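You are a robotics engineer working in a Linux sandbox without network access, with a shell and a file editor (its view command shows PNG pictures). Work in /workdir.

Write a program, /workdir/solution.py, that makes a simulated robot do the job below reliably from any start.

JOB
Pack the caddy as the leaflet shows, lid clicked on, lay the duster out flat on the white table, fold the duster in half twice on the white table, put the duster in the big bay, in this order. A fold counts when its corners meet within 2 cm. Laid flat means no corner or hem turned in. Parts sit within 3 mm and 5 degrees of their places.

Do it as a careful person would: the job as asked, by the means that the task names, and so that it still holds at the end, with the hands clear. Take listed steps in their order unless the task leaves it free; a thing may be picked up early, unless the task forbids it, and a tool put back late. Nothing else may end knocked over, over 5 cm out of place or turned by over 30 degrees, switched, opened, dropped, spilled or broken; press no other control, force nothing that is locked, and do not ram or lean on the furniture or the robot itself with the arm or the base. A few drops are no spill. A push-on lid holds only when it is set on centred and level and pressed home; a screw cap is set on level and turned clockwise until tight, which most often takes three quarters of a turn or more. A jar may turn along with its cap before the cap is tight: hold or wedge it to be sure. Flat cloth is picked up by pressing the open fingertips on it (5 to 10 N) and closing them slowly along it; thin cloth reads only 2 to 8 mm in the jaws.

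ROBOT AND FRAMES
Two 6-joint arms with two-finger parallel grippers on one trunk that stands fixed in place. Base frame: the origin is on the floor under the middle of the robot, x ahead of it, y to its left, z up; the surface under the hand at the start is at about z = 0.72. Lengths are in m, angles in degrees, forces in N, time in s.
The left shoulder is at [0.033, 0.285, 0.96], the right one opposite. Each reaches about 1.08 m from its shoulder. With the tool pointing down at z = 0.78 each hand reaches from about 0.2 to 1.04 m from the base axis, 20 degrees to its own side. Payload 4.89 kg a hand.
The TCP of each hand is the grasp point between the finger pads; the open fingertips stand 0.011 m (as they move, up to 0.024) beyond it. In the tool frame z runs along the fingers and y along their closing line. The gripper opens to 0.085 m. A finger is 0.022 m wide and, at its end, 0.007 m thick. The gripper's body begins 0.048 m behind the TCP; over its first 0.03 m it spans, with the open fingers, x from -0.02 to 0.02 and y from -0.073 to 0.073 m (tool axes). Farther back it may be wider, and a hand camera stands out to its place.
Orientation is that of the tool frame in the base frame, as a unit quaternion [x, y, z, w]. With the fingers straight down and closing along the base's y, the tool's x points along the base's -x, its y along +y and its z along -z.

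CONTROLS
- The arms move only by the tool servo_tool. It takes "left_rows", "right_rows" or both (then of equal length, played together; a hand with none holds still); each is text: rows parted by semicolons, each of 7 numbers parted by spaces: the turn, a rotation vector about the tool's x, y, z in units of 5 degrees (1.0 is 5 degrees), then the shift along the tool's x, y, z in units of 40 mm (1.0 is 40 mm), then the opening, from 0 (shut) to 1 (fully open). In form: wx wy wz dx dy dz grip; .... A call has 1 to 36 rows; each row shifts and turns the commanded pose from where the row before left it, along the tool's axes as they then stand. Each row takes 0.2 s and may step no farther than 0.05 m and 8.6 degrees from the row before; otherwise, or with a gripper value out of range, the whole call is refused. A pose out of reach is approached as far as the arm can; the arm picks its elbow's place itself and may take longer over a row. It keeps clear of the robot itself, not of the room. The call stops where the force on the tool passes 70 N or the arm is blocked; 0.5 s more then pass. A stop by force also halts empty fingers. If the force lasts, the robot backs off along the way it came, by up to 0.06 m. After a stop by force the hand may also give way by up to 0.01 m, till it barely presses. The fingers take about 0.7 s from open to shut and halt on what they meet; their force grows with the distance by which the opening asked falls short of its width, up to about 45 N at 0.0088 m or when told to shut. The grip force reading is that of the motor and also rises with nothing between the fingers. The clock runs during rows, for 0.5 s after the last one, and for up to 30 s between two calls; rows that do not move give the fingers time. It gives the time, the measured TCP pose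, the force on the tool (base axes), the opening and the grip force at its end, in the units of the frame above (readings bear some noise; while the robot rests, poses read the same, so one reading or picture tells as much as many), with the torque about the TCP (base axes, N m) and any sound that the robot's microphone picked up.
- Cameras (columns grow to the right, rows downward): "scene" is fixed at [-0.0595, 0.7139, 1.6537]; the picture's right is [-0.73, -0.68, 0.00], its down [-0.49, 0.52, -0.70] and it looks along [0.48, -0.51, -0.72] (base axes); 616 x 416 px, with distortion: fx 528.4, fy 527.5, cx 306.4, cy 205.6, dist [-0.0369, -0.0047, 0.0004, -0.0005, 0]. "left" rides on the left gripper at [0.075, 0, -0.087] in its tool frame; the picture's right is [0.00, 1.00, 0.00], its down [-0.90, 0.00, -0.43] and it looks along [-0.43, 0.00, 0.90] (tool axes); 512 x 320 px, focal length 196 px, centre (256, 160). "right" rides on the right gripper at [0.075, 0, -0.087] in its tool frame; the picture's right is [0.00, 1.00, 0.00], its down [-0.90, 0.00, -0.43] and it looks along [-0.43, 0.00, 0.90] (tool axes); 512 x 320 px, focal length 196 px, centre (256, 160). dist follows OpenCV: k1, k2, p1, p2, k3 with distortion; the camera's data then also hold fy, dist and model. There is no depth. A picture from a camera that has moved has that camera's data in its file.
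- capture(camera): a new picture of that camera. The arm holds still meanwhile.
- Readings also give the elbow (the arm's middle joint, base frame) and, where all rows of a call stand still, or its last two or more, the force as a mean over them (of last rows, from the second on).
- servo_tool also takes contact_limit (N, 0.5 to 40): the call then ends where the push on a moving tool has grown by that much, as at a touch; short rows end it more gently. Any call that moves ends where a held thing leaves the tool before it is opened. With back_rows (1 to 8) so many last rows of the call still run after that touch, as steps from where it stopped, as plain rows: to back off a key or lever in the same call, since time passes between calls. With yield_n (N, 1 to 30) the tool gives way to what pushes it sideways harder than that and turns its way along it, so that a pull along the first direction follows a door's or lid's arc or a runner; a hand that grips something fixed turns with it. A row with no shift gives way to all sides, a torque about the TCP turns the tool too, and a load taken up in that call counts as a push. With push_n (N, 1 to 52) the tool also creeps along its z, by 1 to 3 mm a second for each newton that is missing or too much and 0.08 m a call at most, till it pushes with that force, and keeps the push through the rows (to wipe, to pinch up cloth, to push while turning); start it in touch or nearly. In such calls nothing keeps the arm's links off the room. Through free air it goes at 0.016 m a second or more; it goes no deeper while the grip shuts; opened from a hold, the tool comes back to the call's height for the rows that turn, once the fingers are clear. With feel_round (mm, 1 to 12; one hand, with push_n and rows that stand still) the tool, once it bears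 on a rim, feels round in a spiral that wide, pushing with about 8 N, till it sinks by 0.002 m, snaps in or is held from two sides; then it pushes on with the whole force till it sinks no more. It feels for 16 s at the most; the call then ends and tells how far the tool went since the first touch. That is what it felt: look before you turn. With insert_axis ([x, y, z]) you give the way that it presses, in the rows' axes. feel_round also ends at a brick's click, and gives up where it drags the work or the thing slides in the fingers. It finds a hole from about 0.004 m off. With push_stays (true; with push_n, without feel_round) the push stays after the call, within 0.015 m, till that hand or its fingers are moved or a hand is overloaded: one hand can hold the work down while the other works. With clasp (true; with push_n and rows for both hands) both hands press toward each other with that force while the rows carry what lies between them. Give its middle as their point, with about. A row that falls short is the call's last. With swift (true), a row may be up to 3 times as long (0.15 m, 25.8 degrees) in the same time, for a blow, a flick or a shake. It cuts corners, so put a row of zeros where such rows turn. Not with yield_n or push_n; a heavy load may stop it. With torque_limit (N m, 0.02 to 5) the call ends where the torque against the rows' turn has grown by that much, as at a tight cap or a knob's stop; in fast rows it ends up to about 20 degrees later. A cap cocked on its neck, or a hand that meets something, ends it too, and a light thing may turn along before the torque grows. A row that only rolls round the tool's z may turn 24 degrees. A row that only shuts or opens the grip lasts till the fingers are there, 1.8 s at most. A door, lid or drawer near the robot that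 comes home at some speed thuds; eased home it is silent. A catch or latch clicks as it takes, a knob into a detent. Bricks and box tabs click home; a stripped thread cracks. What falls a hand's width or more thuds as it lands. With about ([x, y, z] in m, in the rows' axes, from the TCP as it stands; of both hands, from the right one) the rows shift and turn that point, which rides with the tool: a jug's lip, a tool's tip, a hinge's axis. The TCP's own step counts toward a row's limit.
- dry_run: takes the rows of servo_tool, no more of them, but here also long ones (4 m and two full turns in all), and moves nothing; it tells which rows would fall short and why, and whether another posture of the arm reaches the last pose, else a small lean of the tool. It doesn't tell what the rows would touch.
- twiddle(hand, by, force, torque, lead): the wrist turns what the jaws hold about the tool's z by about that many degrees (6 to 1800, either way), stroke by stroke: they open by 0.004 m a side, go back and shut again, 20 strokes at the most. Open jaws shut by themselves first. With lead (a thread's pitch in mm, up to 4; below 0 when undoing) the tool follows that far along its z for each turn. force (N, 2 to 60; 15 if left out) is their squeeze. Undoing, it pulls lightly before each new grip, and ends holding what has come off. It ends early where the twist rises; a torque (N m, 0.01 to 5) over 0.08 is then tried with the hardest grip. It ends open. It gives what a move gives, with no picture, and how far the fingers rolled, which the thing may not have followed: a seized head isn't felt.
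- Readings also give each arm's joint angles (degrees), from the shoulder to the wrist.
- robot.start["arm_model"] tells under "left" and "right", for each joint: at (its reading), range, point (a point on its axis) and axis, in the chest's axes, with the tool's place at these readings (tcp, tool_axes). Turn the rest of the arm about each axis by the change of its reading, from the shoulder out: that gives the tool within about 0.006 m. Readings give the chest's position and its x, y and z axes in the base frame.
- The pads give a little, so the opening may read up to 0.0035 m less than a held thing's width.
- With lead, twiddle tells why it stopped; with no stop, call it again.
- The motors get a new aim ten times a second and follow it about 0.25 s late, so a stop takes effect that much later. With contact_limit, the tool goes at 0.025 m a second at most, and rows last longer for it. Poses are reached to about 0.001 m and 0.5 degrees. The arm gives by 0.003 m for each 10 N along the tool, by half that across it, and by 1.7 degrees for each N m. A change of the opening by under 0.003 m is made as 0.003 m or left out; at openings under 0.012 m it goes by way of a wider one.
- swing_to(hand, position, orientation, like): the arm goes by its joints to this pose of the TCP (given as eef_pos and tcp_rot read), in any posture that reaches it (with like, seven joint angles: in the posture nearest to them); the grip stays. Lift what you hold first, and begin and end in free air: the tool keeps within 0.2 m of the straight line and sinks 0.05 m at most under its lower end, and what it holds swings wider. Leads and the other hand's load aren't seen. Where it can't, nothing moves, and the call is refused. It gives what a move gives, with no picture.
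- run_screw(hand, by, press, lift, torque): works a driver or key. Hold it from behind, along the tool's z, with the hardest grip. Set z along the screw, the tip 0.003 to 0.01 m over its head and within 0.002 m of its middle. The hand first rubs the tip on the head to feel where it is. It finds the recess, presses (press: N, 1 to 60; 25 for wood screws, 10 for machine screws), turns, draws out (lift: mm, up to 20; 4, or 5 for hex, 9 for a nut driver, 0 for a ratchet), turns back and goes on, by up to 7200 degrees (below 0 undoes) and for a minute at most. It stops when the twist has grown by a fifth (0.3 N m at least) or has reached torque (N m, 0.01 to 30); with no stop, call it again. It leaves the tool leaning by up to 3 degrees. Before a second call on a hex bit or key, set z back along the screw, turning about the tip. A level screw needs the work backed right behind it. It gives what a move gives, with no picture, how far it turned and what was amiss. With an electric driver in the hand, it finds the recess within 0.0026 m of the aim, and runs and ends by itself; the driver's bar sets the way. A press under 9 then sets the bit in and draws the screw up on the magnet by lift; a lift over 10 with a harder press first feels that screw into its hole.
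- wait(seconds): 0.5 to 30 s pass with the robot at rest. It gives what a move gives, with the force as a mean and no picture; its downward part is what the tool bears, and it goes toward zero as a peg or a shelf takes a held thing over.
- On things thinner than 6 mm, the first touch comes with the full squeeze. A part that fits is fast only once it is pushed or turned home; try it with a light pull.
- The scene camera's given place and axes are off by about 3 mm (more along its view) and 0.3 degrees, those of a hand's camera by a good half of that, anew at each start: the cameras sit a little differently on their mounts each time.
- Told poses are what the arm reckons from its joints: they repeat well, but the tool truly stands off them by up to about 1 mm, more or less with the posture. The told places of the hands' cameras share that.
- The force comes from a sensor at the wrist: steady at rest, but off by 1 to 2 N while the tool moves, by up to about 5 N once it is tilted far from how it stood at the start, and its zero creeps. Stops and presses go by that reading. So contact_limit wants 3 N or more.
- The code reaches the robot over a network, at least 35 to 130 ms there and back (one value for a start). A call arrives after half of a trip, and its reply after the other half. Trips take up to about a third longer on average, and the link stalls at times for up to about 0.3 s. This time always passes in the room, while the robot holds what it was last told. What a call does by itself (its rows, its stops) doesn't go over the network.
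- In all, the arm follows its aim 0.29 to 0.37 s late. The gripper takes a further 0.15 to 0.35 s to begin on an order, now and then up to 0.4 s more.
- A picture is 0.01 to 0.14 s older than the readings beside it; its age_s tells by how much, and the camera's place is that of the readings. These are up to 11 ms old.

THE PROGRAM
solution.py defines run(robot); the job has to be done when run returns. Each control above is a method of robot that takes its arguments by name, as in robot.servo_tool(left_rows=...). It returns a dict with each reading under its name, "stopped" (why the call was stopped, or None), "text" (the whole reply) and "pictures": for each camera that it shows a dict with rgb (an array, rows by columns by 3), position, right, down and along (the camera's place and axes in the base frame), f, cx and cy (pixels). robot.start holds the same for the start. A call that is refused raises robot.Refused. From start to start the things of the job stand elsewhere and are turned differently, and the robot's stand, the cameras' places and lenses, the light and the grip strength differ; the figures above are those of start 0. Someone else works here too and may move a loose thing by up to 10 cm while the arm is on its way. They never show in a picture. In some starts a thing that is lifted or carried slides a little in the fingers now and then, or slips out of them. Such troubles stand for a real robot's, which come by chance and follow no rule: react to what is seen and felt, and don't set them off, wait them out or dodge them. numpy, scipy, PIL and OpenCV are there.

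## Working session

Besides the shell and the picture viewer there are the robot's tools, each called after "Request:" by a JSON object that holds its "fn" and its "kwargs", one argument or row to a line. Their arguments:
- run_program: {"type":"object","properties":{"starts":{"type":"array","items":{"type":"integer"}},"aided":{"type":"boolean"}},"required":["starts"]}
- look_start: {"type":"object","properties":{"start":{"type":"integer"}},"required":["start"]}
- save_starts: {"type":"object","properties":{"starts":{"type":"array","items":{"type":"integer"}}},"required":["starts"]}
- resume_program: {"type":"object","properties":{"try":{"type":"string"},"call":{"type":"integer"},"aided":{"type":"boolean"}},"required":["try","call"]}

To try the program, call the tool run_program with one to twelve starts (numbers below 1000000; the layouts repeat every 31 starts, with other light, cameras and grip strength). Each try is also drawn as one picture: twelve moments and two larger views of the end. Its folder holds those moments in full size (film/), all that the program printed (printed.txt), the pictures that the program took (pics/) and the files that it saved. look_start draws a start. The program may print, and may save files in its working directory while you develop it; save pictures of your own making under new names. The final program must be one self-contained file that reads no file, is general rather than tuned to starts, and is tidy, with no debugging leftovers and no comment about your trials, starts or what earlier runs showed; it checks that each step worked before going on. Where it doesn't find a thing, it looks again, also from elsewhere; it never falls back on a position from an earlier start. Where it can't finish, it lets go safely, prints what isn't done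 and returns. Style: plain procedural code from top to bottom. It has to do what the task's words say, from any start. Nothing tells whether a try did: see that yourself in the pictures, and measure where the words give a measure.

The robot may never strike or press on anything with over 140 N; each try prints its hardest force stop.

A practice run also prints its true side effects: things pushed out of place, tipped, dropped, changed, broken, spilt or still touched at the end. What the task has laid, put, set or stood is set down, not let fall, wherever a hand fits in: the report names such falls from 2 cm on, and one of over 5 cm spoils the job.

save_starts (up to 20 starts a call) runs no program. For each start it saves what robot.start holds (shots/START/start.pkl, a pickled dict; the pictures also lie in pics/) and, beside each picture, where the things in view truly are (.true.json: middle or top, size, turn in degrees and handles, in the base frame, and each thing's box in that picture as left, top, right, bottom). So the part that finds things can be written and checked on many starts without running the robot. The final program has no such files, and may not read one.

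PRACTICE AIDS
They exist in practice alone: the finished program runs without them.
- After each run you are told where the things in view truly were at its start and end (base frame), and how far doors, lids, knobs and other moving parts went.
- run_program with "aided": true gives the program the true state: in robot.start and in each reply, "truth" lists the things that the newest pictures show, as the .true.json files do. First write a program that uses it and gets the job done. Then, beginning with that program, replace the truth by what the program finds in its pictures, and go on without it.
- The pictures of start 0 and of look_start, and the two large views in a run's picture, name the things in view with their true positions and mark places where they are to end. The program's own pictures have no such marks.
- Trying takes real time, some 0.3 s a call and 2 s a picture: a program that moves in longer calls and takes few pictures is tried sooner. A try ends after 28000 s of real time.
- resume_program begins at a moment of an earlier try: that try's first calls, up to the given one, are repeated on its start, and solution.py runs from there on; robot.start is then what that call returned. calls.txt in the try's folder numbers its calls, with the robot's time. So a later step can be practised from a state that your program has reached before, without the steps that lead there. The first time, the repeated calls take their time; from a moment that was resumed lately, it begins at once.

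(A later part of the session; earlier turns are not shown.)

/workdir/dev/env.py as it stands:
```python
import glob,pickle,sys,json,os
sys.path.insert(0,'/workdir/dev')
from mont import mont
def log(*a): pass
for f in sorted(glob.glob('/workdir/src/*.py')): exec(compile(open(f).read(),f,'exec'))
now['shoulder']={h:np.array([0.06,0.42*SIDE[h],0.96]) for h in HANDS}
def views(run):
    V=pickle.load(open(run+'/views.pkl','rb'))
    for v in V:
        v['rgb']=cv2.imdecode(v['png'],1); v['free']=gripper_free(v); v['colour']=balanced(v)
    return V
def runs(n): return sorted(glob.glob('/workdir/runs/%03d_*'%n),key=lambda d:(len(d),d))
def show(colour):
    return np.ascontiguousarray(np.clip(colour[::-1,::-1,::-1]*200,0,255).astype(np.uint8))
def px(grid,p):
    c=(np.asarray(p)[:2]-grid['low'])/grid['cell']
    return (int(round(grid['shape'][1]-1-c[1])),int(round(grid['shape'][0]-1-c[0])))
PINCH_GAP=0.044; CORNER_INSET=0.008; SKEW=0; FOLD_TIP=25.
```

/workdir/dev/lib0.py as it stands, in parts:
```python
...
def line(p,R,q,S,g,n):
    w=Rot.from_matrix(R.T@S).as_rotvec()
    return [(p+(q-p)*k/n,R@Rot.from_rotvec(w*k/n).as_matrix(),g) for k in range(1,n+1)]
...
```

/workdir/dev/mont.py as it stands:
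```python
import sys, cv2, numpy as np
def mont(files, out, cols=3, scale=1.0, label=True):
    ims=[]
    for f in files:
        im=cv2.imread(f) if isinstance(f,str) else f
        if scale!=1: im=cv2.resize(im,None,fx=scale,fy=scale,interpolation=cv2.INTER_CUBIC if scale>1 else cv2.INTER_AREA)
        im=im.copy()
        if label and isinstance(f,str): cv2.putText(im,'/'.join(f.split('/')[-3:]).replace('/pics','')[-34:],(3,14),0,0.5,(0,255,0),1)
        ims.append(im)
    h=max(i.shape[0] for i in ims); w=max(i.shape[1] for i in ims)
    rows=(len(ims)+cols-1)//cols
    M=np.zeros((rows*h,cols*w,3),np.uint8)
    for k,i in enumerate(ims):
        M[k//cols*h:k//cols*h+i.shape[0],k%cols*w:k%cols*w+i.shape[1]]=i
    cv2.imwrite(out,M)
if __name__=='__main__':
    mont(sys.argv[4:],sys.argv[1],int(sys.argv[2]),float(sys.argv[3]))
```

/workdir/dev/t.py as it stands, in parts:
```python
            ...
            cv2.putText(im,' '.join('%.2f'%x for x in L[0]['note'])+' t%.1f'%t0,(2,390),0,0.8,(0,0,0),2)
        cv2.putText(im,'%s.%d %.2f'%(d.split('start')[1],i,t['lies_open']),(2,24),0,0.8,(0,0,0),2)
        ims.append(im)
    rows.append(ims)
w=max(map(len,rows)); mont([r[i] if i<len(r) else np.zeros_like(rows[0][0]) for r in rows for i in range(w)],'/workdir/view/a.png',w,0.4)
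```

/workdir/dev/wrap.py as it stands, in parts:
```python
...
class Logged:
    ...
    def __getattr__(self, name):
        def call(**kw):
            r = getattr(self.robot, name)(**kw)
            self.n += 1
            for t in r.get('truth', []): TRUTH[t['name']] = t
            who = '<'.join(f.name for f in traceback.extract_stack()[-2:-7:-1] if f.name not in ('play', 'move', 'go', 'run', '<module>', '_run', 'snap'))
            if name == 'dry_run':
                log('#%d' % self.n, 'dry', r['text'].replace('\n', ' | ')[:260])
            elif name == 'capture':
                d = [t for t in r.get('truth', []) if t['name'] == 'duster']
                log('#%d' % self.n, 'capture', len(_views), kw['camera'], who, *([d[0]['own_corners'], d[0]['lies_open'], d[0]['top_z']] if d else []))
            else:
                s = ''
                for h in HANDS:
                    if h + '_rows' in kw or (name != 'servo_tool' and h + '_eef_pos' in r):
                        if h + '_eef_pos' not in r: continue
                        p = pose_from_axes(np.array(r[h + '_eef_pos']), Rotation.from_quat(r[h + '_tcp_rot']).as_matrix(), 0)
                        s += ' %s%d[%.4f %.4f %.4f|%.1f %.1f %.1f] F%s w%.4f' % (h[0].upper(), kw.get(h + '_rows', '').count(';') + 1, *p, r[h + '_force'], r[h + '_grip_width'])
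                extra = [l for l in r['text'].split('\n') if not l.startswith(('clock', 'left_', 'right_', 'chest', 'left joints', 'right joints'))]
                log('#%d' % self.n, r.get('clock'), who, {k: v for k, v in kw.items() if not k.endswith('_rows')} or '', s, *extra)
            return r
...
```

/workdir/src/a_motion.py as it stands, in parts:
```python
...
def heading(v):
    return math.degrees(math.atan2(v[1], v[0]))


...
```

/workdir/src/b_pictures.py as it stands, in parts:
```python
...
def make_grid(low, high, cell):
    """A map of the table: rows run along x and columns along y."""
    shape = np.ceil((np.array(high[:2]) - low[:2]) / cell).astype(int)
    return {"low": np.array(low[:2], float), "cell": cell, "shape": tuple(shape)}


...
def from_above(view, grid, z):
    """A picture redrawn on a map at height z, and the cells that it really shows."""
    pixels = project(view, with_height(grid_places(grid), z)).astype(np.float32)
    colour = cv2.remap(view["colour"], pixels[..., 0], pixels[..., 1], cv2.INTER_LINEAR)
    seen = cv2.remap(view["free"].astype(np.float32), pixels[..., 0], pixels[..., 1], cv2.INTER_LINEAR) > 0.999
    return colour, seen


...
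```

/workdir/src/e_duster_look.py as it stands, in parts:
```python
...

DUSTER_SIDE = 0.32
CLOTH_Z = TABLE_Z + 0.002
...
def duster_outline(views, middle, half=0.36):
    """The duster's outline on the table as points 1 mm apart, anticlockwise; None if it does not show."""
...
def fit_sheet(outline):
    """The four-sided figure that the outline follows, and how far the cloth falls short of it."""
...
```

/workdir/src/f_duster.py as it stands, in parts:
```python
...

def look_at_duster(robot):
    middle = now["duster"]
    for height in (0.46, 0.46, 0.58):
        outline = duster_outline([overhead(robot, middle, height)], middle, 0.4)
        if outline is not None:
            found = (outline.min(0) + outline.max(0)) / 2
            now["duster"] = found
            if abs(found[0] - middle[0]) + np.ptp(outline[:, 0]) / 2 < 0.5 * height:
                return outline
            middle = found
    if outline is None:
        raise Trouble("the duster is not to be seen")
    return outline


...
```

Request:
{"fn": "run_program", "kwargs": {
  "starts": [93,94,96,100,106,109,117,118],
  "aided": true
}}

```text
start 93: the program ran to its end; ended at 55 s after 36 calls; force stops 0; side effects: wk tin is still touched; picture: runs/016_start93/film.png
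truly, at the start (base frame, m): little wax tin middle [0.292, 0.03, 0.736], turned 120.0 degrees; cork block middle [0.388, 0.03, 0.735], turned -6.0 degrees; dark filler stick middle [0.547, 0.043, 0.755], turned -90.0 degrees; wax brush middle [0.497, 0.043, 0.767], turned -90.0 degrees; red wax lid middle [0.557, -0.063, 0.725], turned 7.0 degrees; duster middle [0.465, -0.226, 0.744], its own corners [[0.505, -0.272, 0.721], [0.454, -0.365, 0.721], [0.537, -0.259, 0.735], [0.399, -0.083, 0.721]], 21% lying open; white table top [0.517, -0.06, 0.72], turned -90.0 degrees; big bay top [0.444, 0.21, 0.725], turned -90.0 degrees; caddy leaflet middle [0.718, 0.28, 0.853], turned -92.0 degrees; polishing caddy middle [0.408, 0.21, 0.734], turned -90.0 degrees; brush holder middle [0.522, 0.043, 0.73], turned -90.0 degrees
truly, at the end (base frame, m): little wax tin middle [0.293, 0.28, 0.88], turned 99.0 degrees; cork block middle [0.388, 0.03, 0.735], turned -6.0 degrees; dark filler stick middle [0.547, 0.043, 0.755], turned -90.0 degrees; wax brush middle [0.497, 0.043, 0.767], turned -90.0 degrees; red wax lid middle [0.557, -0.063, 0.725], turned 7.0 degrees; duster middle [0.465, -0.226, 0.744], its own corners [[0.505, -0.272, 0.721], [0.454, -0.365, 0.721], [0.537, -0.259, 0.735], [0.399, -0.083, 0.721]], 21% lying open; white table top [0.517, -0.06, 0.72], turned -90.0 degrees; big bay top [0.444, 0.21, 0.725], turned -90.0 degrees; polishing caddy middle [0.408, 0.21, 0.734], turned -90.0 degrees; brush holder middle [0.522, 0.043, 0.73], turned -90.0 degrees; caddy leaflet middle [0.718, 0.28, 0.853], turned -92.0 degrees; upright divider middle [0.453, -0.875, 0.768], turned -90.0 degrees
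<run_path>.Trouble: the caddy does not show clearly

start 94: the program ran to its end; ended at 460 s after 206 calls; force stops 0; side effects: none; picture: runs/016_start94/film.png
truly, at the start (base frame, m): little wax tin middle [0.442, 0.018, 0.736], turned 42.0 degrees; cork block middle [0.64, -0.016, 0.735], turned 15.0 degrees; dark filler stick middle [0.754, 0.097, 0.755], turned -88.0 degrees; wax brush middle [0.704, 0.095, 0.767], turned -88.0 degrees; red wax lid middle [0.556, 0.032, 0.725], turned -164.0 degrees; duster middle [0.57, -0.231, 0.751], its own corners [[0.625, -0.23, 0.721], [0.617, -0.347, 0.721], [0.642, -0.243, 0.735], [0.513, -0.122, 0.721]], 17% lying open; white table top [0.667, -0.01, 0.72], turned -90.0 degrees; big bay top [0.594, 0.26, 0.725], turned -90.0 degrees; caddy leaflet middle [0.848, 0.356, 0.853], turned -86.0 degrees; polishing caddy middle [0.558, 0.26, 0.734], turned -90.0 degrees; brush holder middle [0.729, 0.096, 0.73], turned -88.0 degrees
truly, at the end (base frame, m): little wax tin middle [0.444, 0.331, 0.742], turned -6.0 degrees; cork block middle [0.442, 0.267, 0.741], turned -90.0 degrees; dark filler stick middle [0.442, 0.219, 0.756], turned 180.0 degrees; wax brush middle [0.442, 0.177, 0.768], turned -108.0 degrees; red wax lid middle [0.444, 0.331, 0.758], turned 177.0 degrees; duster middle [0.6, -0.128, 0.727], its own corners [[0.658, -0.012, 0.721], [0.67, -0.026, 0.721], [0.71, -0.127, 0.722], [0.667, -0.119, 0.721]], 31% lying open; white table top [0.667, -0.01, 0.72], turned -90.0 degrees; big bay top [0.594, 0.26, 0.725], turned -90.0 degrees; polishing caddy middle [0.558, 0.26, 0.734], turned -90.0 degrees; brush holder middle [0.729, 0.096, 0.73], turned -88.0 degrees

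start 96: the program ran to its end; ended at 499 s after 221 calls; force stops 0; side effects: none; picture: runs/016_start96/film.png
truly, at the start (base frame, m): little wax tin middle [0.571, 0.244, 0.736], turned -88.0 degrees; cork block middle [0.653, 0.251, 0.735], turned 77.0 degrees; dark filler stick middle [0.884, 0.192, 0.755], turned -56.0 degrees; wax brush middle [0.843, 0.164, 0.767], turned -56.0 degrees; red wax lid middle [0.675, 0.168, 0.725], turned 48.0 degrees; duster middle [0.675, -0.049, 0.745], its own corners [[0.736, -0.051, 0.721], [0.725, -0.161, 0.721], [0.719, -0.049, 0.765], [0.594, 0.073, 0.725]], 18% lying open; white table top [0.817, 0.14, 0.72], turned -90.0 degrees; big bay top [0.744, 0.41, 0.725], turned -90.0 degrees; polishing caddy middle [0.708, 0.41, 0.734], turned -90.0 degrees; caddy leaflet middle [1.012, 0.502, 0.853], turned -86.0 degrees; brush holder middle [0.864, 0.178, 0.73], turned -56.0 degrees
truly, at the end (base frame, m): little wax tin middle [0.594, 0.481, 0.742], turned -108.0 degrees; cork block middle [0.593, 0.418, 0.741], turned 90.0 degrees; dark filler stick middle [0.593, 0.369, 0.756], turned -180.0 degrees; wax brush middle [0.593, 0.328, 0.768], turned -76.0 degrees; red wax lid middle [0.594, 0.481, 0.758], turned 28.0 degrees; duster middle [0.758, -0.076, 0.723], its own corners [[0.863, -0.234, 0.721], [0.62, -0.244, 0.721], [0.59, 0.074, 0.721], [0.894, 0.084, 0.731]], 86% lying open; white table top [0.817, 0.14, 0.72], turned -90.0 degrees; big bay top [0.744, 0.41, 0.725], turned -90.0 degrees; brush holder middle [0.864, 0.178, 0.73], turned -56.0 degrees; polishing caddy middle [0.708, 0.411, 0.734], turned -90.0 degrees; caddy leaflet middle [1.012, 0.502, 0.853], turned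 -86.0 degrees
<run_path>.Trouble: the duster would not lie flat

start 100: the program ran to its end; ended at 517 s after 243 calls; force stops 0; side effects: none; picture: runs/016_start100/film.png
truly, at the start (base frame, m): little wax tin middle [0.734, 0.097, 0.736], turned 61.0 degrees; cork block middle [0.642, 0.094, 0.735], turned 65.0 degrees; dark filler stick middle [0.901, 0.135, 0.755], turned -94.0 degrees; wax brush middle [0.851, 0.138, 0.767], turned -94.0 degrees; red wax lid middle [0.865, 0.046, 0.725], turned -33.0 degrees; duster middle [0.757, -0.152, 0.744], its own corners [[0.805, -0.179, 0.721], [0.717, -0.244, 0.721], [0.774, -0.134, 0.776], [0.766, -0.041, 0.721]], 19% lying open; white table top [0.867, 0.04, 0.72], turned -90.0 degrees; big bay top [0.794, 0.31, 0.725], turned -90.0 degrees; polishing caddy middle [0.758, 0.31, 0.734], turned -90.0 degrees; brush holder middle [0.876, 0.136, 0.73], turned -94.0 degrees
truly, at the end (base frame, m): little wax tin middle [0.645, 0.38, 0.742], turned 57.0 degrees; cork block middle [0.644, 0.317, 0.741], turned 90.0 degrees; dark filler stick middle [0.643, 0.268, 0.756], turned -180.0 degrees; wax brush middle [0.644, 0.227, 0.768], turned -114.0 degrees; red wax lid middle [0.645, 0.38, 0.758], turned -54.0 degrees; duster middle [0.845, -0.113, 0.725], its own corners [[0.655, -0.02, 0.721], [0.779, -0.318, 0.721], [0.89, -0.21, 0.721], [0.925, 0.068, 0.734]], 69% lying open; white table top [0.867, 0.04, 0.72], turned -90.0 degrees; big bay top [0.795, 0.31, 0.725], turned -90.0 degrees; brush holder middle [0.876, 0.136, 0.73], turned -94.0 degrees; polishing caddy middle [0.759, 0.31, 0.734], turned -90.0 degrees; caddy leaflet middle [1.052, 0.405, 0.853], turned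 -92.0 degrees
<run_path>.Trouble: the duster would not lie flat

start 106: the program ran to its end; ended at 390 s after 187 calls; force stops 0; side effects: none; picture: runs/016_start106/film.png
truly, at the start (base frame, m): little wax tin middle [0.407, -0.058, 0.736], turned 60.0 degrees; cork block middle [0.551, 0.048, 0.735], turned 82.0 degrees; dark filler stick middle [0.673, 0.044, 0.755], turned -82.0 degrees; wax brush middle [0.623, 0.037, 0.767], turned -82.0 degrees; red wax lid middle [0.59, -0.051, 0.725], turned 153.0 degrees; duster middle [0.461, -0.231, 0.744], its own corners [[0.506, -0.261, 0.721], [0.442, -0.334, 0.721], [0.481, -0.208, 0.774], [0.446, -0.104, 0.721]], 24% lying open; white table top [0.617, -0.06, 0.72], turned -90.0 degrees; big bay top [0.544, 0.21, 0.725], turned -90.0 degrees; caddy leaflet middle [0.804, 0.307, 0.853], turned -91.0 degrees; brush holder middle [0.648, 0.041, 0.73], turned -82.0 degrees; polishing caddy middle [0.508, 0.21, 0.734], turned -90.0 degrees
truly, at the end (base frame, m): little wax tin middle [0.394, 0.279, 0.742], turned 20.0 degrees; cork block middle [0.394, 0.216, 0.741], turned 90.0 degrees; dark filler stick middle [0.394, 0.167, 0.756], turned 180.0 degrees; wax brush middle [0.394, 0.126, 0.768], turned -102.0 degrees; red wax lid middle [0.394, 0.279, 0.758], turned 133.0 degrees; duster middle [0.538, -0.178, 0.723], its own corners [[0.621, -0.249, 0.724], [0.623, -0.255, 0.723], [0.598, -0.274, 0.721], [0.612, -0.245, 0.721]], 27% lying open; white table top [0.617, -0.06, 0.72], turned -90.0 degrees; big bay top [0.544, 0.209, 0.725], turned -90.0 degrees; brush holder middle [0.647, 0.051, 0.73], turned -91.0 degrees; polishing caddy middle [0.508, 0.209, 0.734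], turned -90.0 degrees

start 109: the program ran to its end; ended at 525 s after 230 calls; force stops 0; side effects: none; picture: runs/016_start109/film.png
truly, at the start (base frame, m): little wax tin middle [0.578, 0.037, 0.736], turned -177.0 degrees; cork block middle [0.708, 0.02, 0.735], turned -122.0 degrees; dark filler stick middle [0.86, 0.042, 0.755], turned -70.0 degrees; wax brush middle [0.813, 0.025, 0.767], turned -70.0 degrees; red wax lid middle [0.661, 0.105, 0.725], turned -94.0 degrees; duster middle [0.719, -0.206, 0.743], its own corners [[0.763, -0.252, 0.721], [0.694, -0.304, 0.721], [0.762, -0.173, 0.776], [0.746, -0.117, 0.721]], 18% lying open; white table top [0.817, -0.01, 0.72], turned -90.0 degrees; big bay top [0.744, 0.26, 0.725], turned -90.0 degrees; polishing caddy middle [0.708, 0.26, 0.734], turned -90.0 degrees
truly, at the end (base frame, m): little wax tin middle [0.595, 0.331, 0.742], turned 163.0 degrees; cork block middle [0.594, 0.267, 0.741], turned -90.0 degrees; dark filler stick middle [0.594, 0.219, 0.756], turned 180.0 degrees; wax brush middle [0.594, 0.177, 0.768], turned -92.0 degrees; red wax lid middle [0.595, 0.331, 0.758], turned -145.0 degrees; duster middle [0.811, -0.239, 0.723], its own corners [[0.616, -0.154, 0.721], [0.758, -0.459, 0.721], [0.787, -0.323, 0.722], [0.906, -0.038, 0.744]], 72% lying open; white table top [0.817, -0.01, 0.72], turned -90.0 degrees; big bay top [0.745, 0.26, 0.725], turned -90.0 degrees; brush holder middle [0.837, 0.033, 0.73], turned -70.0 degrees; polishing caddy middle [0.709, 0.26, 0.734], turned -90.0 degrees; caddy leaflet middle [1.015, 0.345, 0.853], turned -88.0 degrees
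<run_path>.Trouble: the duster would not lie flat

start 117: the program ran to its end; ended at 489 s after 215 calls; force stops 0; side effects: none; picture: runs/016_start117/film.png
truly, at the start (base frame, m): little wax tin middle [0.568, 0.054, 0.736], turned -95.0 degrees; cork block middle [0.707, 0.043, 0.735], turned -112.0 degrees; dark filler stick middle [0.839, -0.007, 0.755], turned -61.0 degrees; wax brush middle [0.795, -0.031, 0.767], turned -61.0 degrees; red wax lid middle [0.578, -0.02, 0.725], turned 2.0 degrees; duster middle [0.71, -0.283, 0.748], its own corners [[0.767, -0.275, 0.724], [0.752, -0.372, 0.721], [0.733, -0.254, 0.776], [0.647, -0.235, 0.725]], 17% lying open; white table top [0.817, -0.06, 0.72], turned -90.0 degrees; big bay top [0.744, 0.21, 0.725], turned -90.0 degrees; polishing caddy middle [0.708, 0.21, 0.734], turned -90.0 degrees; brush holder middle [0.817, -0.019, 0.73], turned -61.0 degrees
truly, at the end (base frame, m): cork block middle [0.594, 0.216, 0.741], turned -90.0 degrees; dark filler stick middle [0.593, 0.168, 0.756], turned 180.0 degrees; wax brush middle [0.594, 0.126, 0.768], turned -81.0 degrees; red wax lid middle [0.594, 0.279, 0.758], turned -19.0 degrees; duster middle [0.826, -0.323, 0.728], its own corners [[0.859, -0.089, 0.721], [0.713, -0.323, 0.722], [0.749, -0.487, 0.737], [0.703, -0.335, 0.721]], 35% lying open; white table top [0.817, -0.06, 0.72], turned -90.0 degrees; big bay top [0.745, 0.209, 0.725], turned -90.0 degrees; brush holder middle [0.817, -0.019, 0.73], turned -61.0 degrees; polishing caddy middle [0.709, 0.21, 0.734], turned -90.0 degrees; caddy leaflet middle [1.014, 0.282, 0.853], turned -91.0 degrees
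<run_path>.Trouble: the duster would not lie flat

start 118: the program ran to its end; ended at 366 s after 179 calls; force stops 0; side effects: none; picture: runs/016_start118/film.png
truly, at the start (base frame, m): little wax tin middle [0.516, 0.16, 0.736], turned 73.0 degrees; cork block middle [0.437, 0.172, 0.735], turned -123.0 degrees; dark filler stick middle [0.751, 0.16, 0.755], turned -83.0 degrees; wax brush middle [0.701, 0.154, 0.767], turned -83.0 degrees; red wax lid middle [0.41, 0.036, 0.725], turned -102.0 degrees; duster middle [0.605, -0.066, 0.743], its own corners [[0.656, -0.092, 0.724], [0.611, -0.17, 0.721], [0.669, -0.082, 0.721], [0.636, 0.031, 0.721]], 20% lying open; white table top [0.667, 0.09, 0.72], turned -90.0 degrees; big bay top [0.594, 0.36, 0.725], turned -90.0 degrees; polishing caddy middle [0.558, 0.36, 0.734], turned -90.0 degrees; caddy leaflet middle [0.869, 0.422, 0.853], turned -90.0 degrees; brush holder middle [0.726, 0.157, 0.73], turned -83.0 degrees
truly, at the end (base frame, m): little wax tin middle [0.443, 0.428, 0.742], turned 53.0 degrees; cork block middle [0.442, 0.364, 0.741], turned -90.0 degrees; dark filler stick middle [0.443, 0.315, 0.756], turned 180.0 degrees; wax brush middle [0.443, 0.274, 0.768], turned -102.0 degrees; red wax lid middle [0.443, 0.428, 0.758], turned -122.0 degrees; duster middle [0.589, -0.082, 0.727], its own corners [[0.674, -0.006, 0.721], [0.661, -0.046, 0.726], [0.681, -0.056, 0.721], [0.643, 0.017, 0.721]], 29% lying open; white table top [0.667, 0.09, 0.72], turned -90.0 degrees; big bay top [0.593, 0.358, 0.725], turned -90.0 degrees; polishing caddy middle [0.557, 0.358, 0.734], turned -90.0 degrees; brush holder middle [0.726, 0.156, 0.73], turned -83.0 degrees
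```

```bash
cd /workdir; cat > dev/vc.py <<'E'
from env import *
# cloth views of a run: vc.py run [scale] [starts...]
n=int(sys.argv[1]); sc=float(sys.argv[2]) if len(sys.argv)>2 else 0.4
rows=[]
for d in runs(n):
    if len(sys.argv)>3 and d.split('start')[1] not in sys.argv[3:]: continue
    ims=[]; V=views(d)
    for i,v in enumerate(V):
        if 'duster' not in v['truth'] or 'look_at_duster' not in v['who']: continue
        if i+1<len(V) and 'look_at_duster' in V[i+1]['who'] and V[i+1]['call']-v['call']<=3 and 'lay' not in v: continue
        t=v['truth']['duster']; c=np.array(t['centre'][:2]); g=make_grid(c-[0.21,0.23],c+[0.21,0.23],0.001)
        im=show(from_above(v,g,CLOTH_Z)[0])
        for k in t['own_corners']: cv2.circle(im,px(g,k),6,(0,0,255) if k[2]<0.7235 else (255,0,255),2)
        if 'lay' in v:
            for h,gr in v['lay']['grips'].items(): cv2.line(im,px(g,gr['at']-gr['out']*gr['gap']/2),px(g,gr['at']+gr['out']*gr['gap']/2),(255,0,0) if h=='left' else (0,120,0),4)
            cv2.putText(im,'%s'%heading(v['lay']['way']).__round__(),(2,410),0,0.9,(0,0,0),2)
        cv2.putText(im,'%s.%d %.2f'%(d.split('start')[1],i,t['lies_open']),(2,24),0,0.9,(0,0,0),2)
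        ims.append(im)
    if ims: rows.append(ims)
w=min(8,max(map(len,rows))); rows=[r[k:k+w] for r in rows for k in range(0,len(r),w)]
mont([r[i] if i<len(r) else np.zeros_like(rows[0][0]) for r in rows for i in range(w)],'/workdir/view/a.png',w,sc)
E
python3 dev/vc.py 16 0.4; for d in runs/016_*; do echo $d; grep -h -E '^(PARAMS|SPOT|MEET|TROUBLE|SPAN)' $d/log.txt | cut -c1-120 | tr '\n' ';'; echo; grep -h ^PINCH $d/log.txt | awk '{printf "%s:%s ", $3*1000, $6*1000}'; echo; done
```

```text
runs/016_start100
PARAMS 0 ('left', 'right');SPOT [0.7785, -0.0803] [-0.0885, -0.1203] (88, 78);SPAN 0.1523 0.2592;SPAN 0.2274 0.2638;SPAN 0.2345 0.2667;SPAN 0.2092 0.2457;SPAN 0.234 0.2716;SPAN 0.2549 0.3022;SPAN 0.2793 0.3173;
44:2.5 44:4.8 44:6.4 44:2 44:2.8 44:2.8 44:2.5 44:2 44:2.8 44:9.5 44:2.5 44:2 44:2.8 44:2 
runs/016_start106
PARAMS 45 ('right',);SPOT [0.5327, -0.176] [-0.0843, -0.116] (88, 78);SPAN 0.2923 0.336;TROUBLE the pinch caught nothing;SPAN 0.2793 0.2791;MEET flat [316, 319, 327, 329, 456, 457] 0.96 0.735;MEET fold1 [2, 5, 327, 328, 332, 333] 0.51 0.733;MEET fold2 [6, 10, 15, 31, 32, 34] 0.27 0.74;
44:2.4 44:1.6 44:1.9 44:0 52:0 60:0 44:1.9 44:1.9 50:1.9 50:1.9 60:2.9 
runs/016_start109
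PARAMS 0 ('left', 'right');SPOT [0.7353, -0.1897] [-0.0817, -0.1797] (88, 78);SPAN 0.1725 0.4064;SPAN 0.2952 0.3289;SPAN 0.2954 0.3335;SPAN 0.2952 0.3387;SPAN 0.2963 0.3264;SPAN 0.2957 0.3553;SPAN 0.2956 0.3343;
44:3.2 44:2.4 44:2.4 44:2.1 44:2.4 44:2.1 44:2.8 44:1.8 44:2.4 44:2.1 44:2.1 44:2.1 44:1.8 44:2.1 
runs/016_start117
PARAMS 45 ('right',);SPOT [0.7317, -0.2508] [-0.0853, -0.1908] (88, 78);SPAN 0.2151 0.402;SPAN 0.2533 0.3641;SPAN 0.2901 0.3079;SPAN 0.2929 0.3261;SPAN 0.2763 0.2909;
44:2.3 44:1.6 44:2.3 44:2.3 44:2.1 44:2.1 44:2.3 44:3.1 44:3.9 44:3.9 44:2.3 44:3.6 
runs/016_start118
PARAMS 0 ('left', 'right');SPOT [0.5834, -0.0632] [-0.0836, -0.1532] (88, 78);SPAN 0.1527 0.1837;SPAN 0.2085 0.2938;SPAN 0.2679 0.2813;MEET flat [310, 312, 321, 321, 429, 465] 0.93 0.74;MEET fold1 [32, 43, 301, 329, 330, 357] 0.49 0.752;MEET fold2 [23, 39, 42, 50, 66, 82] 0.29 0.752;
44:8.7 44:2.8 44:1.5 44:1.9 44:1.9 44:1.9 50:2.5 50:10.9 60:10.5 60:2.8 
runs/016_start93
PARAMS 0 ('right',);

runs/016_start94
PARAMS 0 ('left', 'right');SPOT [0.5831, -0.1187] [-0.0839, -0.1087] (88, 78);SPAN 0.1649 0.2993;SPAN 0.269 0.2911;SPAN 0.2853 0.2982;SPAN 0.2877 0.2953;MEET flat [319, 329, 332, 333, 463, 465] 0.95 0.741;MEET fold1 [33, 34, 333, 333, 334, 338] 0.57 0.73;MEET fold2 [18, 44, 93, 107, 109, 126] 0.31 0.756;
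44:2.7 44:0 52:2 44:2 44:2.3 44:2 44:2 44:2 44:2 50:2 50:2.3 60:2 60:2.7 
runs/016_start96
PARAMS 45 ('right',);SPOT [0.7292, -0.0537] [-0.0878, -0.1937] (88, 78);SPAN 0.2097 0.3886;SPAN 0.261 0.2701;SPAN 0.2684 0.2681;SPAN 0.2541 0.2598;SPAN 0.2167 0.2248;SPAN 0.2719 0.2756;SPAN 0.2653 0.2772;
44:2 44:2 44:3.2 44:1.6 44:4 44:2 44:2.9 44:2 44:2.3 44:2 44:2 44:1.6 44:2 44:2 
```

View /workdir/view/a.png

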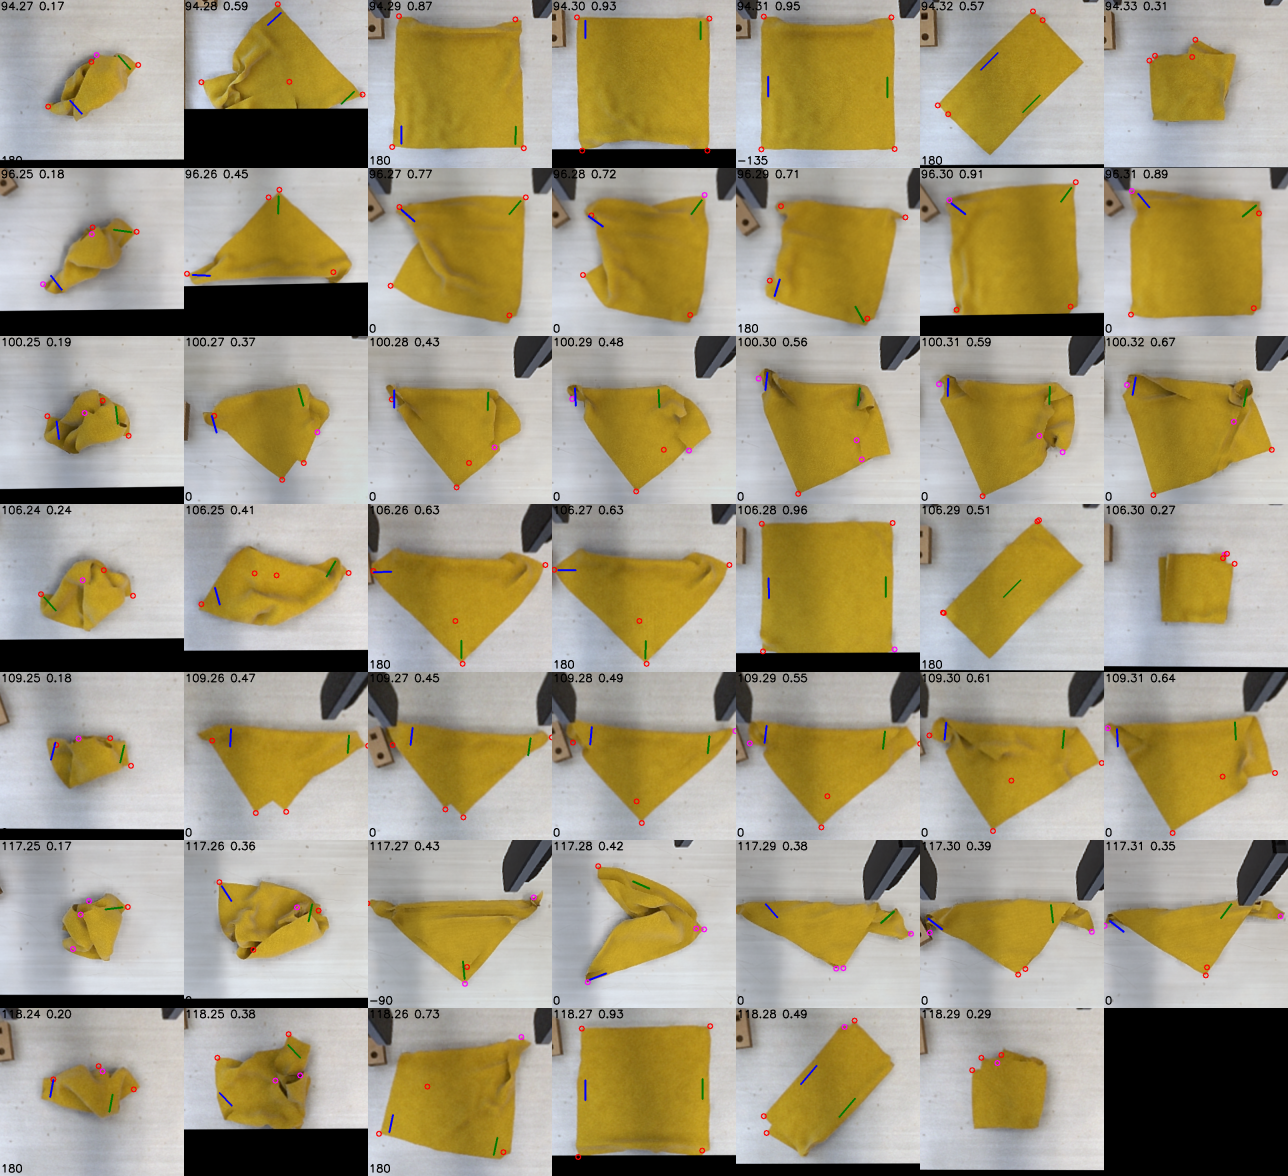

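```bash
cd /workdir; grep -B7 -A0 'TROUBLE' runs/016_start106/log.txt | cut -c1-200; grep -A16 'MEET flat' runs/016_start94/log.txt | cut -c1-260; grep -B2 'MEET flat' runs/016_start94/log.txt| cut -c1-260;  grep -B2 'MEET fold1' runs/016_start94/log.txt| cut -c1-260; echo; grep -h ' dry ' runs/016_start{100,109,117,96}/log.txt | cut -d' ' -f3- | sed -E 's/[0-9.]+ m and.*//' | cut -c1-130| sort | uniq -c | sort -rn | head -20
```

```text
#134 251.8 pinch<take_grips<carry_out   L2[0.6360 -0.0095 0.7491|-179.5 -0.1 -0.6] F[0.0, 0.3, 0.4] w0.0000
PINCH left 0.052 6 8 0.0
#135 253.1 take_grips<carry_out   L3[0.6382 -0.0142 0.7621|-179.7 -0.0 0.1] F[0.0, 0.7, -1.5] w0.0600
#136 254.0 pinch<take_grips   L1[0.6378 -0.0143 0.7522|-179.5 0.1 0.5] F[-1.4, -0.9, 7.3] w0.0604
#137 257.6 pinch<take_grips<carry_out<lay_out_flat {'push_n': 8}  L10[0.6378 -0.0139 0.7452|-179.5 0.0 -0.3] F[-1.1, 1.2, 5.8] w0.0000
#138 258.7 pinch<take_grips<carry_out   L2[0.6372 -0.0129 0.7484|-179.5 -0.1 -0.3] F[0.4, 0.3, -0.5] w0.0000
PINCH left 0.06 6 8 0.0
TROUBLE the pinch caught nothing
MEET flat [319, 329, 332, 333, 463, 465] 0.95 0.741
#177 dry every row is in reach
LAY 31 [225.0] cost 2.5042 way [-0.7071, -0.7071] spin 45.2491 [0.5646, 0.0289, 0.748, -90.2491, 0.0, 0.0] [0.5633, -0.269, 0.748, 89.7509, 0.0, 0.0]
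#178 377.9 take_grips<carry_out   L16[0.5668 0.0298 0.7982|-90.0 0.2 0.3] F[0.6, -0.1, -0.1] w0.0503 R16[0.5630 -0.2674 0.7974|89.7 -0.3 0.2] F[0.0, -0.5, 0.6] w0.0503
#179 379.1 pinch<take_grips   L2[0.5642 0.0291 0.7477|-90.4 -0.0 -0.2] F[0.7, 0.2, -0.1] w0.0503
#180 387.9 pinch<take_grips<carry_out<fold_in_half {'push_n': 8}  L10[0.5650 0.0284 0.7454|-90.3 0.2 -0.3] F[-0.7, -0.9, 9.1] w0.0074
#181 389.9 pinch<take_grips<carry_out   L2[0.5648 0.0287 0.7474|-90.3 0.1 -0.2] F[0.3, 0.1, -0.5] w0.0020
PINCH left 0.05 6 8 0.002
#182 391.1 pinch<take_grips   R2[0.5633 -0.2695 0.7490|89.5 0.4 0.1] F[0.2, 0.2, 0.5] w0.0503
#183 399.9 pinch<take_grips<carry_out<fold_in_half {'push_n': 8}  R10[0.5635 -0.2687 0.7454|90.2 -0.1 -0.2] F[-1.6, -0.2, 8.1] w0.0023
#184 401.1 pinch<take_grips<carry_out   R2[0.5634 -0.2685 0.7486|90.2 -0.1 -0.2] F[-0.5, -0.2, -0.3] w0.0023
PINCH right 0.05 6 8 0.0023
#185 404.6 carry_out<fold_in_half   L13[0.5805 0.0850 0.9148|-44.9 -0.4 0.2] F[0.8, 0.4, 0.0] w0.0020 R13[0.7914 -0.1267 0.9146|135.0 -0.1 0.1] F[0.1, -0.2, -0.2] w0.0023
#186 407.6 carry_out<fold_in_half   L11[0.4375 -0.0582 0.7595|-44.8 18.2 17.7] F[0.3, 0.4, 1.2] w0.0020 R11[0.6473 -0.2690 0.7610|135.0 17.7 17.7] F[0.8, -0.6, 0.1] w0.0023
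#187 409.4 carry_out<fold_in_half   L5[0.4280 -0.0675 0.7534|-44.9 17.6 18.0] F[0.4, 0.4, 1.1] w0.0020 R5[0.6393 -0.2777 0.7523|135.0 17.7 17.7] F[0.6, -0.4, 0.4] w0.0023
#188 411.0 set_jaws<slip_off<fold_in_half   L1[0.4280 -0.0675 0.7534|-45.4 17.6 17.6] F[0.2, 0.1, 1.3] w0.0199 R1[0.6386 -0.2779 0.7524|135.0 17.7 17.7] F[0.5, -0.4, 0.0] w0.0203
#189 413.1 slip_off<fold_in_half   L6[0.4098 -0.0847 0.8231|-45.4 17.6 17.6] F[0.2, 0.1, 0.5] w0.0199 R6[0.6210 -0.2953 0.8224|135.0 17.7 17.7] F[0.3, -1.2, -0.4] w0.0203
#176 capture 31 right overhead<look_at_duster<lay_out_flat [[0.74, 0.04, 0.721], [0.738, -0.279, 0.721], [0.409, -0.287, 0.721], [0.408, 0.046, 0.721]] 0.95 0.741
SHEET 0.1041 [0.312, 0.3298, 0.3105, 0.33] [0.0044, 0.0015, 0.0043, 0.0026] [0.0014, 0.0087, 0.0008, 0.0016]
MEET flat [319, 329, 332, 333, 463, 465] 0.95 0.741
#191 capture 32 right overhead<look_at_duster<fold_in_half [[0.538, 0.072, 0.721], [0.773, -0.166, 0.721], [0.751, -0.19, 0.721], [0.516, 0.046, 0.721]] 0.57 0.73
SHEET 0.0602 [0.33, 0.1817, 0.3361, 0.1806] [0.0023, 0.0011, 0.0084, 0.0058] [0.0022, 0.0008, 0.0011, 0.0009]
MEET fold1 [33, 34, 333, 333, 334, 338] 0.57 0.73

     28 every row is in reach
     21 left hand would fall short: row 14, 15 (row 14: joint 3 at its end (1 is at the shoulder); short by 
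      5 left hand would fall short: row 13, 14, 15 (row 13: joint 3 at its end (1 is at the shoulder); short by 
      3 left hand would fall short: row 12, 13, 14, 15 (row 12: joint 3 at its end (1 is at the shoulder); short by 
      2 left hand would fall short: row 14 (row 14: joint 3 at its end (1 is at the shoulder); short by 
      1 left hand would fall short: row 2, 7 (row 2: the arm would meet the other arm; short by 
      1 left hand would fall short: row 13, 14 (row 13: joint 3 at its end (1 is at the shoulder); short by 
```

```bash
cd /workdir; dev/tl 016 93 22 200
```

```text
#23 40.6 carry<aim<put_in   L6[0.2966 0.2801 0.8009|-0.3 -5.6 0.2] F[0.3, 0.3, -0.2] w0.0499
#24 capture 8 left aim<put_in<pack
HELD tin [0.0004, 0.0001] -0.0004 1.0
CADDY [0.0018, 0.0002, -0.0371] 0.747
#25 43.0 aim<put_in<pack   L5[0.2957 0.2792 0.9011|0.2 -5.2 0.4] F[0.4, 0.6, -1.0] w0.0499
#26 capture 9 left aim<put_in<pack
#27 44.4 carry<aim<put_in   L1[0.2958 0.2792 0.9011|0.2 -5.2 0.4] F[0.1, 0.4, -0.9] w0.0499
#28 46.4 carry<aim<put_in   L6[0.2959 0.2797 0.8010|-0.3 -5.6 0.2] F[0.4, 0.8, -0.6] w0.0499
#29 capture 10 left aim<put_in<pack
HELD tin [0.0002, -0.0002] -0.0003 1.0
CADDY [0.0021, -0.0001, -0.1778] 0.7395
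#30 48.7 aim<put_in<pack   L5[0.2953 0.2798 0.9003|0.2 -5.4 0.2] F[0.3, 0.4, -1.2] w0.0499
#31 capture 11 left aim<put_in<pack
#32 50.1 carry<aim<put_in   L1[0.2953 0.2798 0.9003|0.2 -5.4 0.2] F[0.5, 0.4, -1.3] w0.0499
#33 52.0 carry<aim<put_in   L6[0.2960 0.2802 0.8016|-0.3 -5.3 0.1] F[0.4, 0.3, -0.5] w0.0499
#34 capture 12 left aim<put_in<pack
HELD tin [0.0001, -0.0001] 0.0001 1.0
CADDY [0.002, 0.0004, -0.0236] 0.7403
#35 54.4 aim<put_in<pack   L5[0.2961 0.2799 0.9016|-0.3 -5.4 0.2] F[0.6, 0.4, -0.9] w0.0499
#36 capture 13 left aim<put_in<pack
<run_path>.Trouble: the caddy does not show clearly
```

```bash
cd /workdir; cat > dev/vz.py <<'E'
from env import *
# zoomed cloth views: vz.py run start.view ...
ims=[]; C={}
for a in sys.argv[2:]:
    s,i=a.split('.'); d='/workdir/runs/%03d_start%s'%(int(sys.argv[1]),s)
    if d not in C: C[d]=views(d)
    v=C[d][int(i)]; t=v['truth']['duster']; c=np.array(t['centre'][:2]); h=0.2 if t['lies_open']>0.4 else 0.13
    g=make_grid(c-h,c+h,h/210)
    col=from_above(v,g,CLOTH_Z)[0]; im=show(np.clip((col-0.35)*1.6+0.35,0,9))
    for k in t['own_corners']: cv2.circle(im,px(g,k),3,(0,0,255) if k[2]<0.7235 else (255,0,255),1)
    cv2.putText(im,'%s %.2f z%.3f'%(a,t['lies_open'],t['top_z']),(2,16),0,0.55,(0,0,0),1); ims.append(im)
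mont(ims,'/workdir/view/a.png',3,1)
E
python3 dev/vz.py 16 94.29 94.31 118.27 106.28 106.29 106.30
```

```text
(no output)
```

View /workdir/view/a.png

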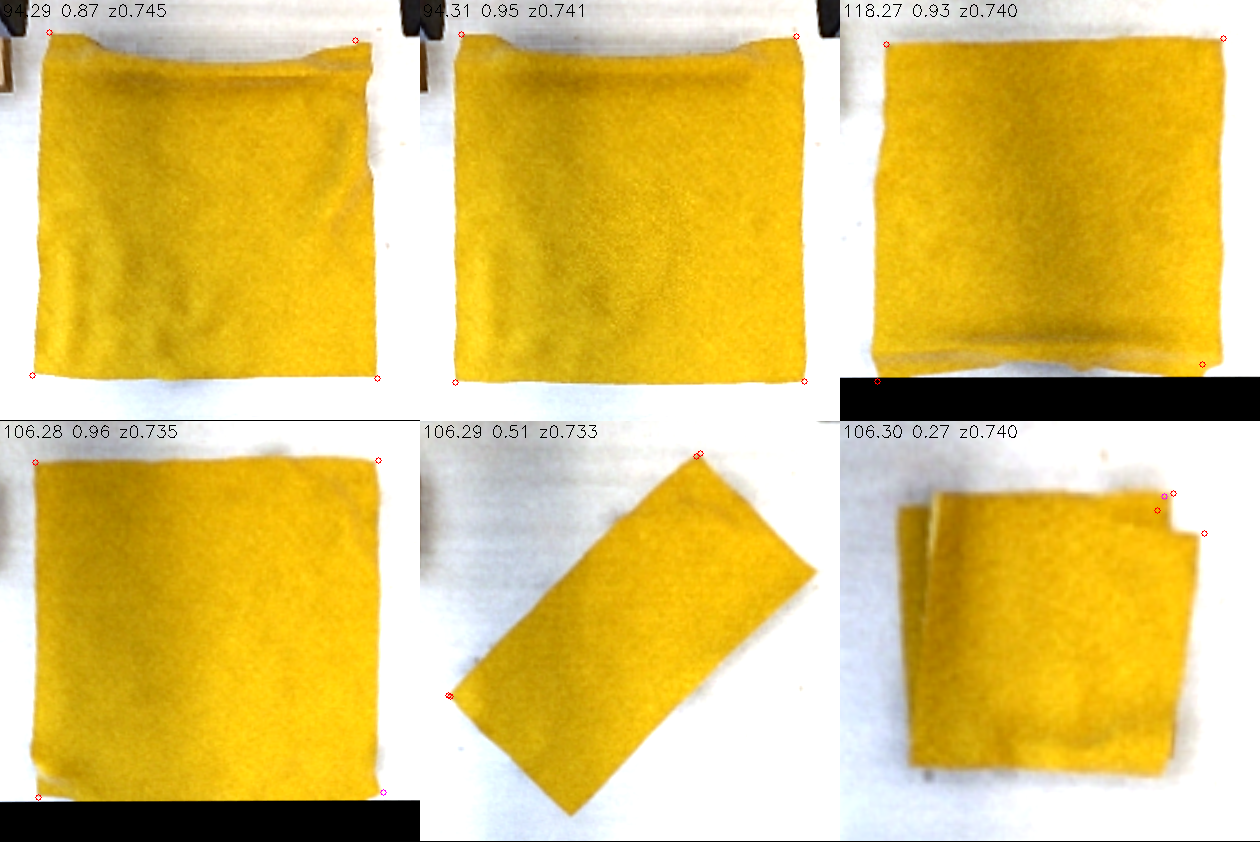

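```bash
cd /workdir; sed -i 's/^DUSTER_SIDE = 0.32/DUSTER_SIDE = 0.33/' src/e_duster_look.py; cat > dev/t.py <<'E'
from env import *
for n,s,ii in ((16,106,(28,29,30)),(16,94,(29,30,31,32)),(16,118,(27,28)),(16,96,(30,31)),(10,2,(4,5,6))):
    V=views('runs/%03d_start%d'%(n,s))
    for i in ii:
        v=V[i]; t=v['truth']['duster']; K=np.array(t['own_corners'])
        sh=fit_sheet(duster_outline([v],np.array(t['centre'][:2])))
        e=[sh['corners'][np.argmin(np.linalg.norm(sh['corners']-k[:2],axis=1))]-k[:2] for k in K]
        print(s,i,t['lies_open'],round(sh['area']/0.33**2,3),(sh['sides']*1000).round(),(sh['corner gaps']*1000).round(),(sh['hem gaps']*1000).round(),(np.array(e)*1000).round().astype(int).tolist())
E
python3 dev/t.py; grep -A1 'MEET fold1' runs/016_start106/log.txt | head -1;  grep ^LAY runs/016_start106/log.txt | tail -2
```

```text
106 28 0.96 0.958 [325. 326. 323. 320.] [9. 4. 9. 1.] [1. 2. 2. 3.] [[-7, 7], [-3, 3], [-1, -4], [3, 0]]
106 29 0.51 0.489 [327. 162. 330. 163.] [1. 1. 8. 5.] [2. 1. 2. 1.] [[3, 7], [2, 3], [1, 1], [6, 3]]
106 30 0.27 0.263 [158. 175. 189. 165.] [ 1.  5. 22.  9.] [1. 3. 1. 1.] [[2, -24], [0, -18], [25, 1], [11, -28]]
94 29 0.87 0.889 [295. 306. 308. 326.] [4. 6. 3. 6.] [ 2. 11.  2.  2.] [[-23, 7], [-25, -8], [3, -1], [-4, -5]]
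94 30 0.93 0.941 [315. 332. 303. 323.] [1. 4. 5. 1.] [ 1.  2.  1. 10.] [[-2, 1], [0, 0], [15, -2], [29, 7]]
94 31 0.95 0.956 [312. 330. 310. 330.] [5. 2. 4. 3.] [2. 9. 1. 1.] [[-20, 5], [-19, -6], [-2, 1], [2, -2]]
94 32 0.57 0.553 [330. 182. 336. 180.] [2. 1. 8. 6.] [2. 1. 1. 1.] [[3, 1], [5, 1], [27, 25], [25, 27]]
118 27 0.93 0.928 [331. 317. 320. 306.] [6. 6. 6. 3.] [8. 2. 1. 4.] [[1, 1], [-4, -15], [14, 6], [-1, 0]]
118 28 0.49 0.475 [321. 167. 355. 151.] [ 8. 10. 17. 28.] [ 6.  2.  2. 12.] [[9, 10], [25, -15], [21, 23], [-21, 16]]
96 30 0.91 0.886 [311. 328. 310. 300.] [ 5. 17.  7. 12.] [1. 2. 4. 4.] [[1, 7], [-16, -21], [-13, 5], [13, -1]]
96 31 0.89 0.874 [325. 274. 322. 322.] [11. 14.  5. 10.] [ 2.  1.  4. 12.] [[23, -5], [-14, -19], [-9, -1], [4, -3]]
2 4 0.91 0.895 [308. 313. 319. 317.] [17. 11.  4. 12.] [6. 2. 2. 5.] [[4, 2], [14, -11], [-8, -5], [14, 1]]
2 5 0.94 0.932 [322. 320. 319. 321.] [14.  2.  9. 23.] [3. 2. 2. 8.] [[7, -2], [8, 4], [2, 6], [28, 0]]
2 6 0.96 0.944 [317. 329. 325. 324.] [19.  9.  8.  5.] [8. 2. 1. 7.] [[6, -3], [-4, -9], [5, 4], [6, 4]]
MEET fold1 [2, 5, 327, 328, 332, 333] 0.51 0.733
LAY 28 [225.0] cost 2.5032 way [-0.7071, -0.7071] spin 44.422 [0.5429, -0.0266, 0.748, -89.422, 0.0, 0.0] [0.5459, -0.3188, 0.748, 90.578, 0.0, 0.0]
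LAY 29 [180.0] cost 1.125 way [-1.0, 0.0] spin -135.1692 [0.5419, -0.1711, 0.746, 45.1692, 0.0, 0.0]
```

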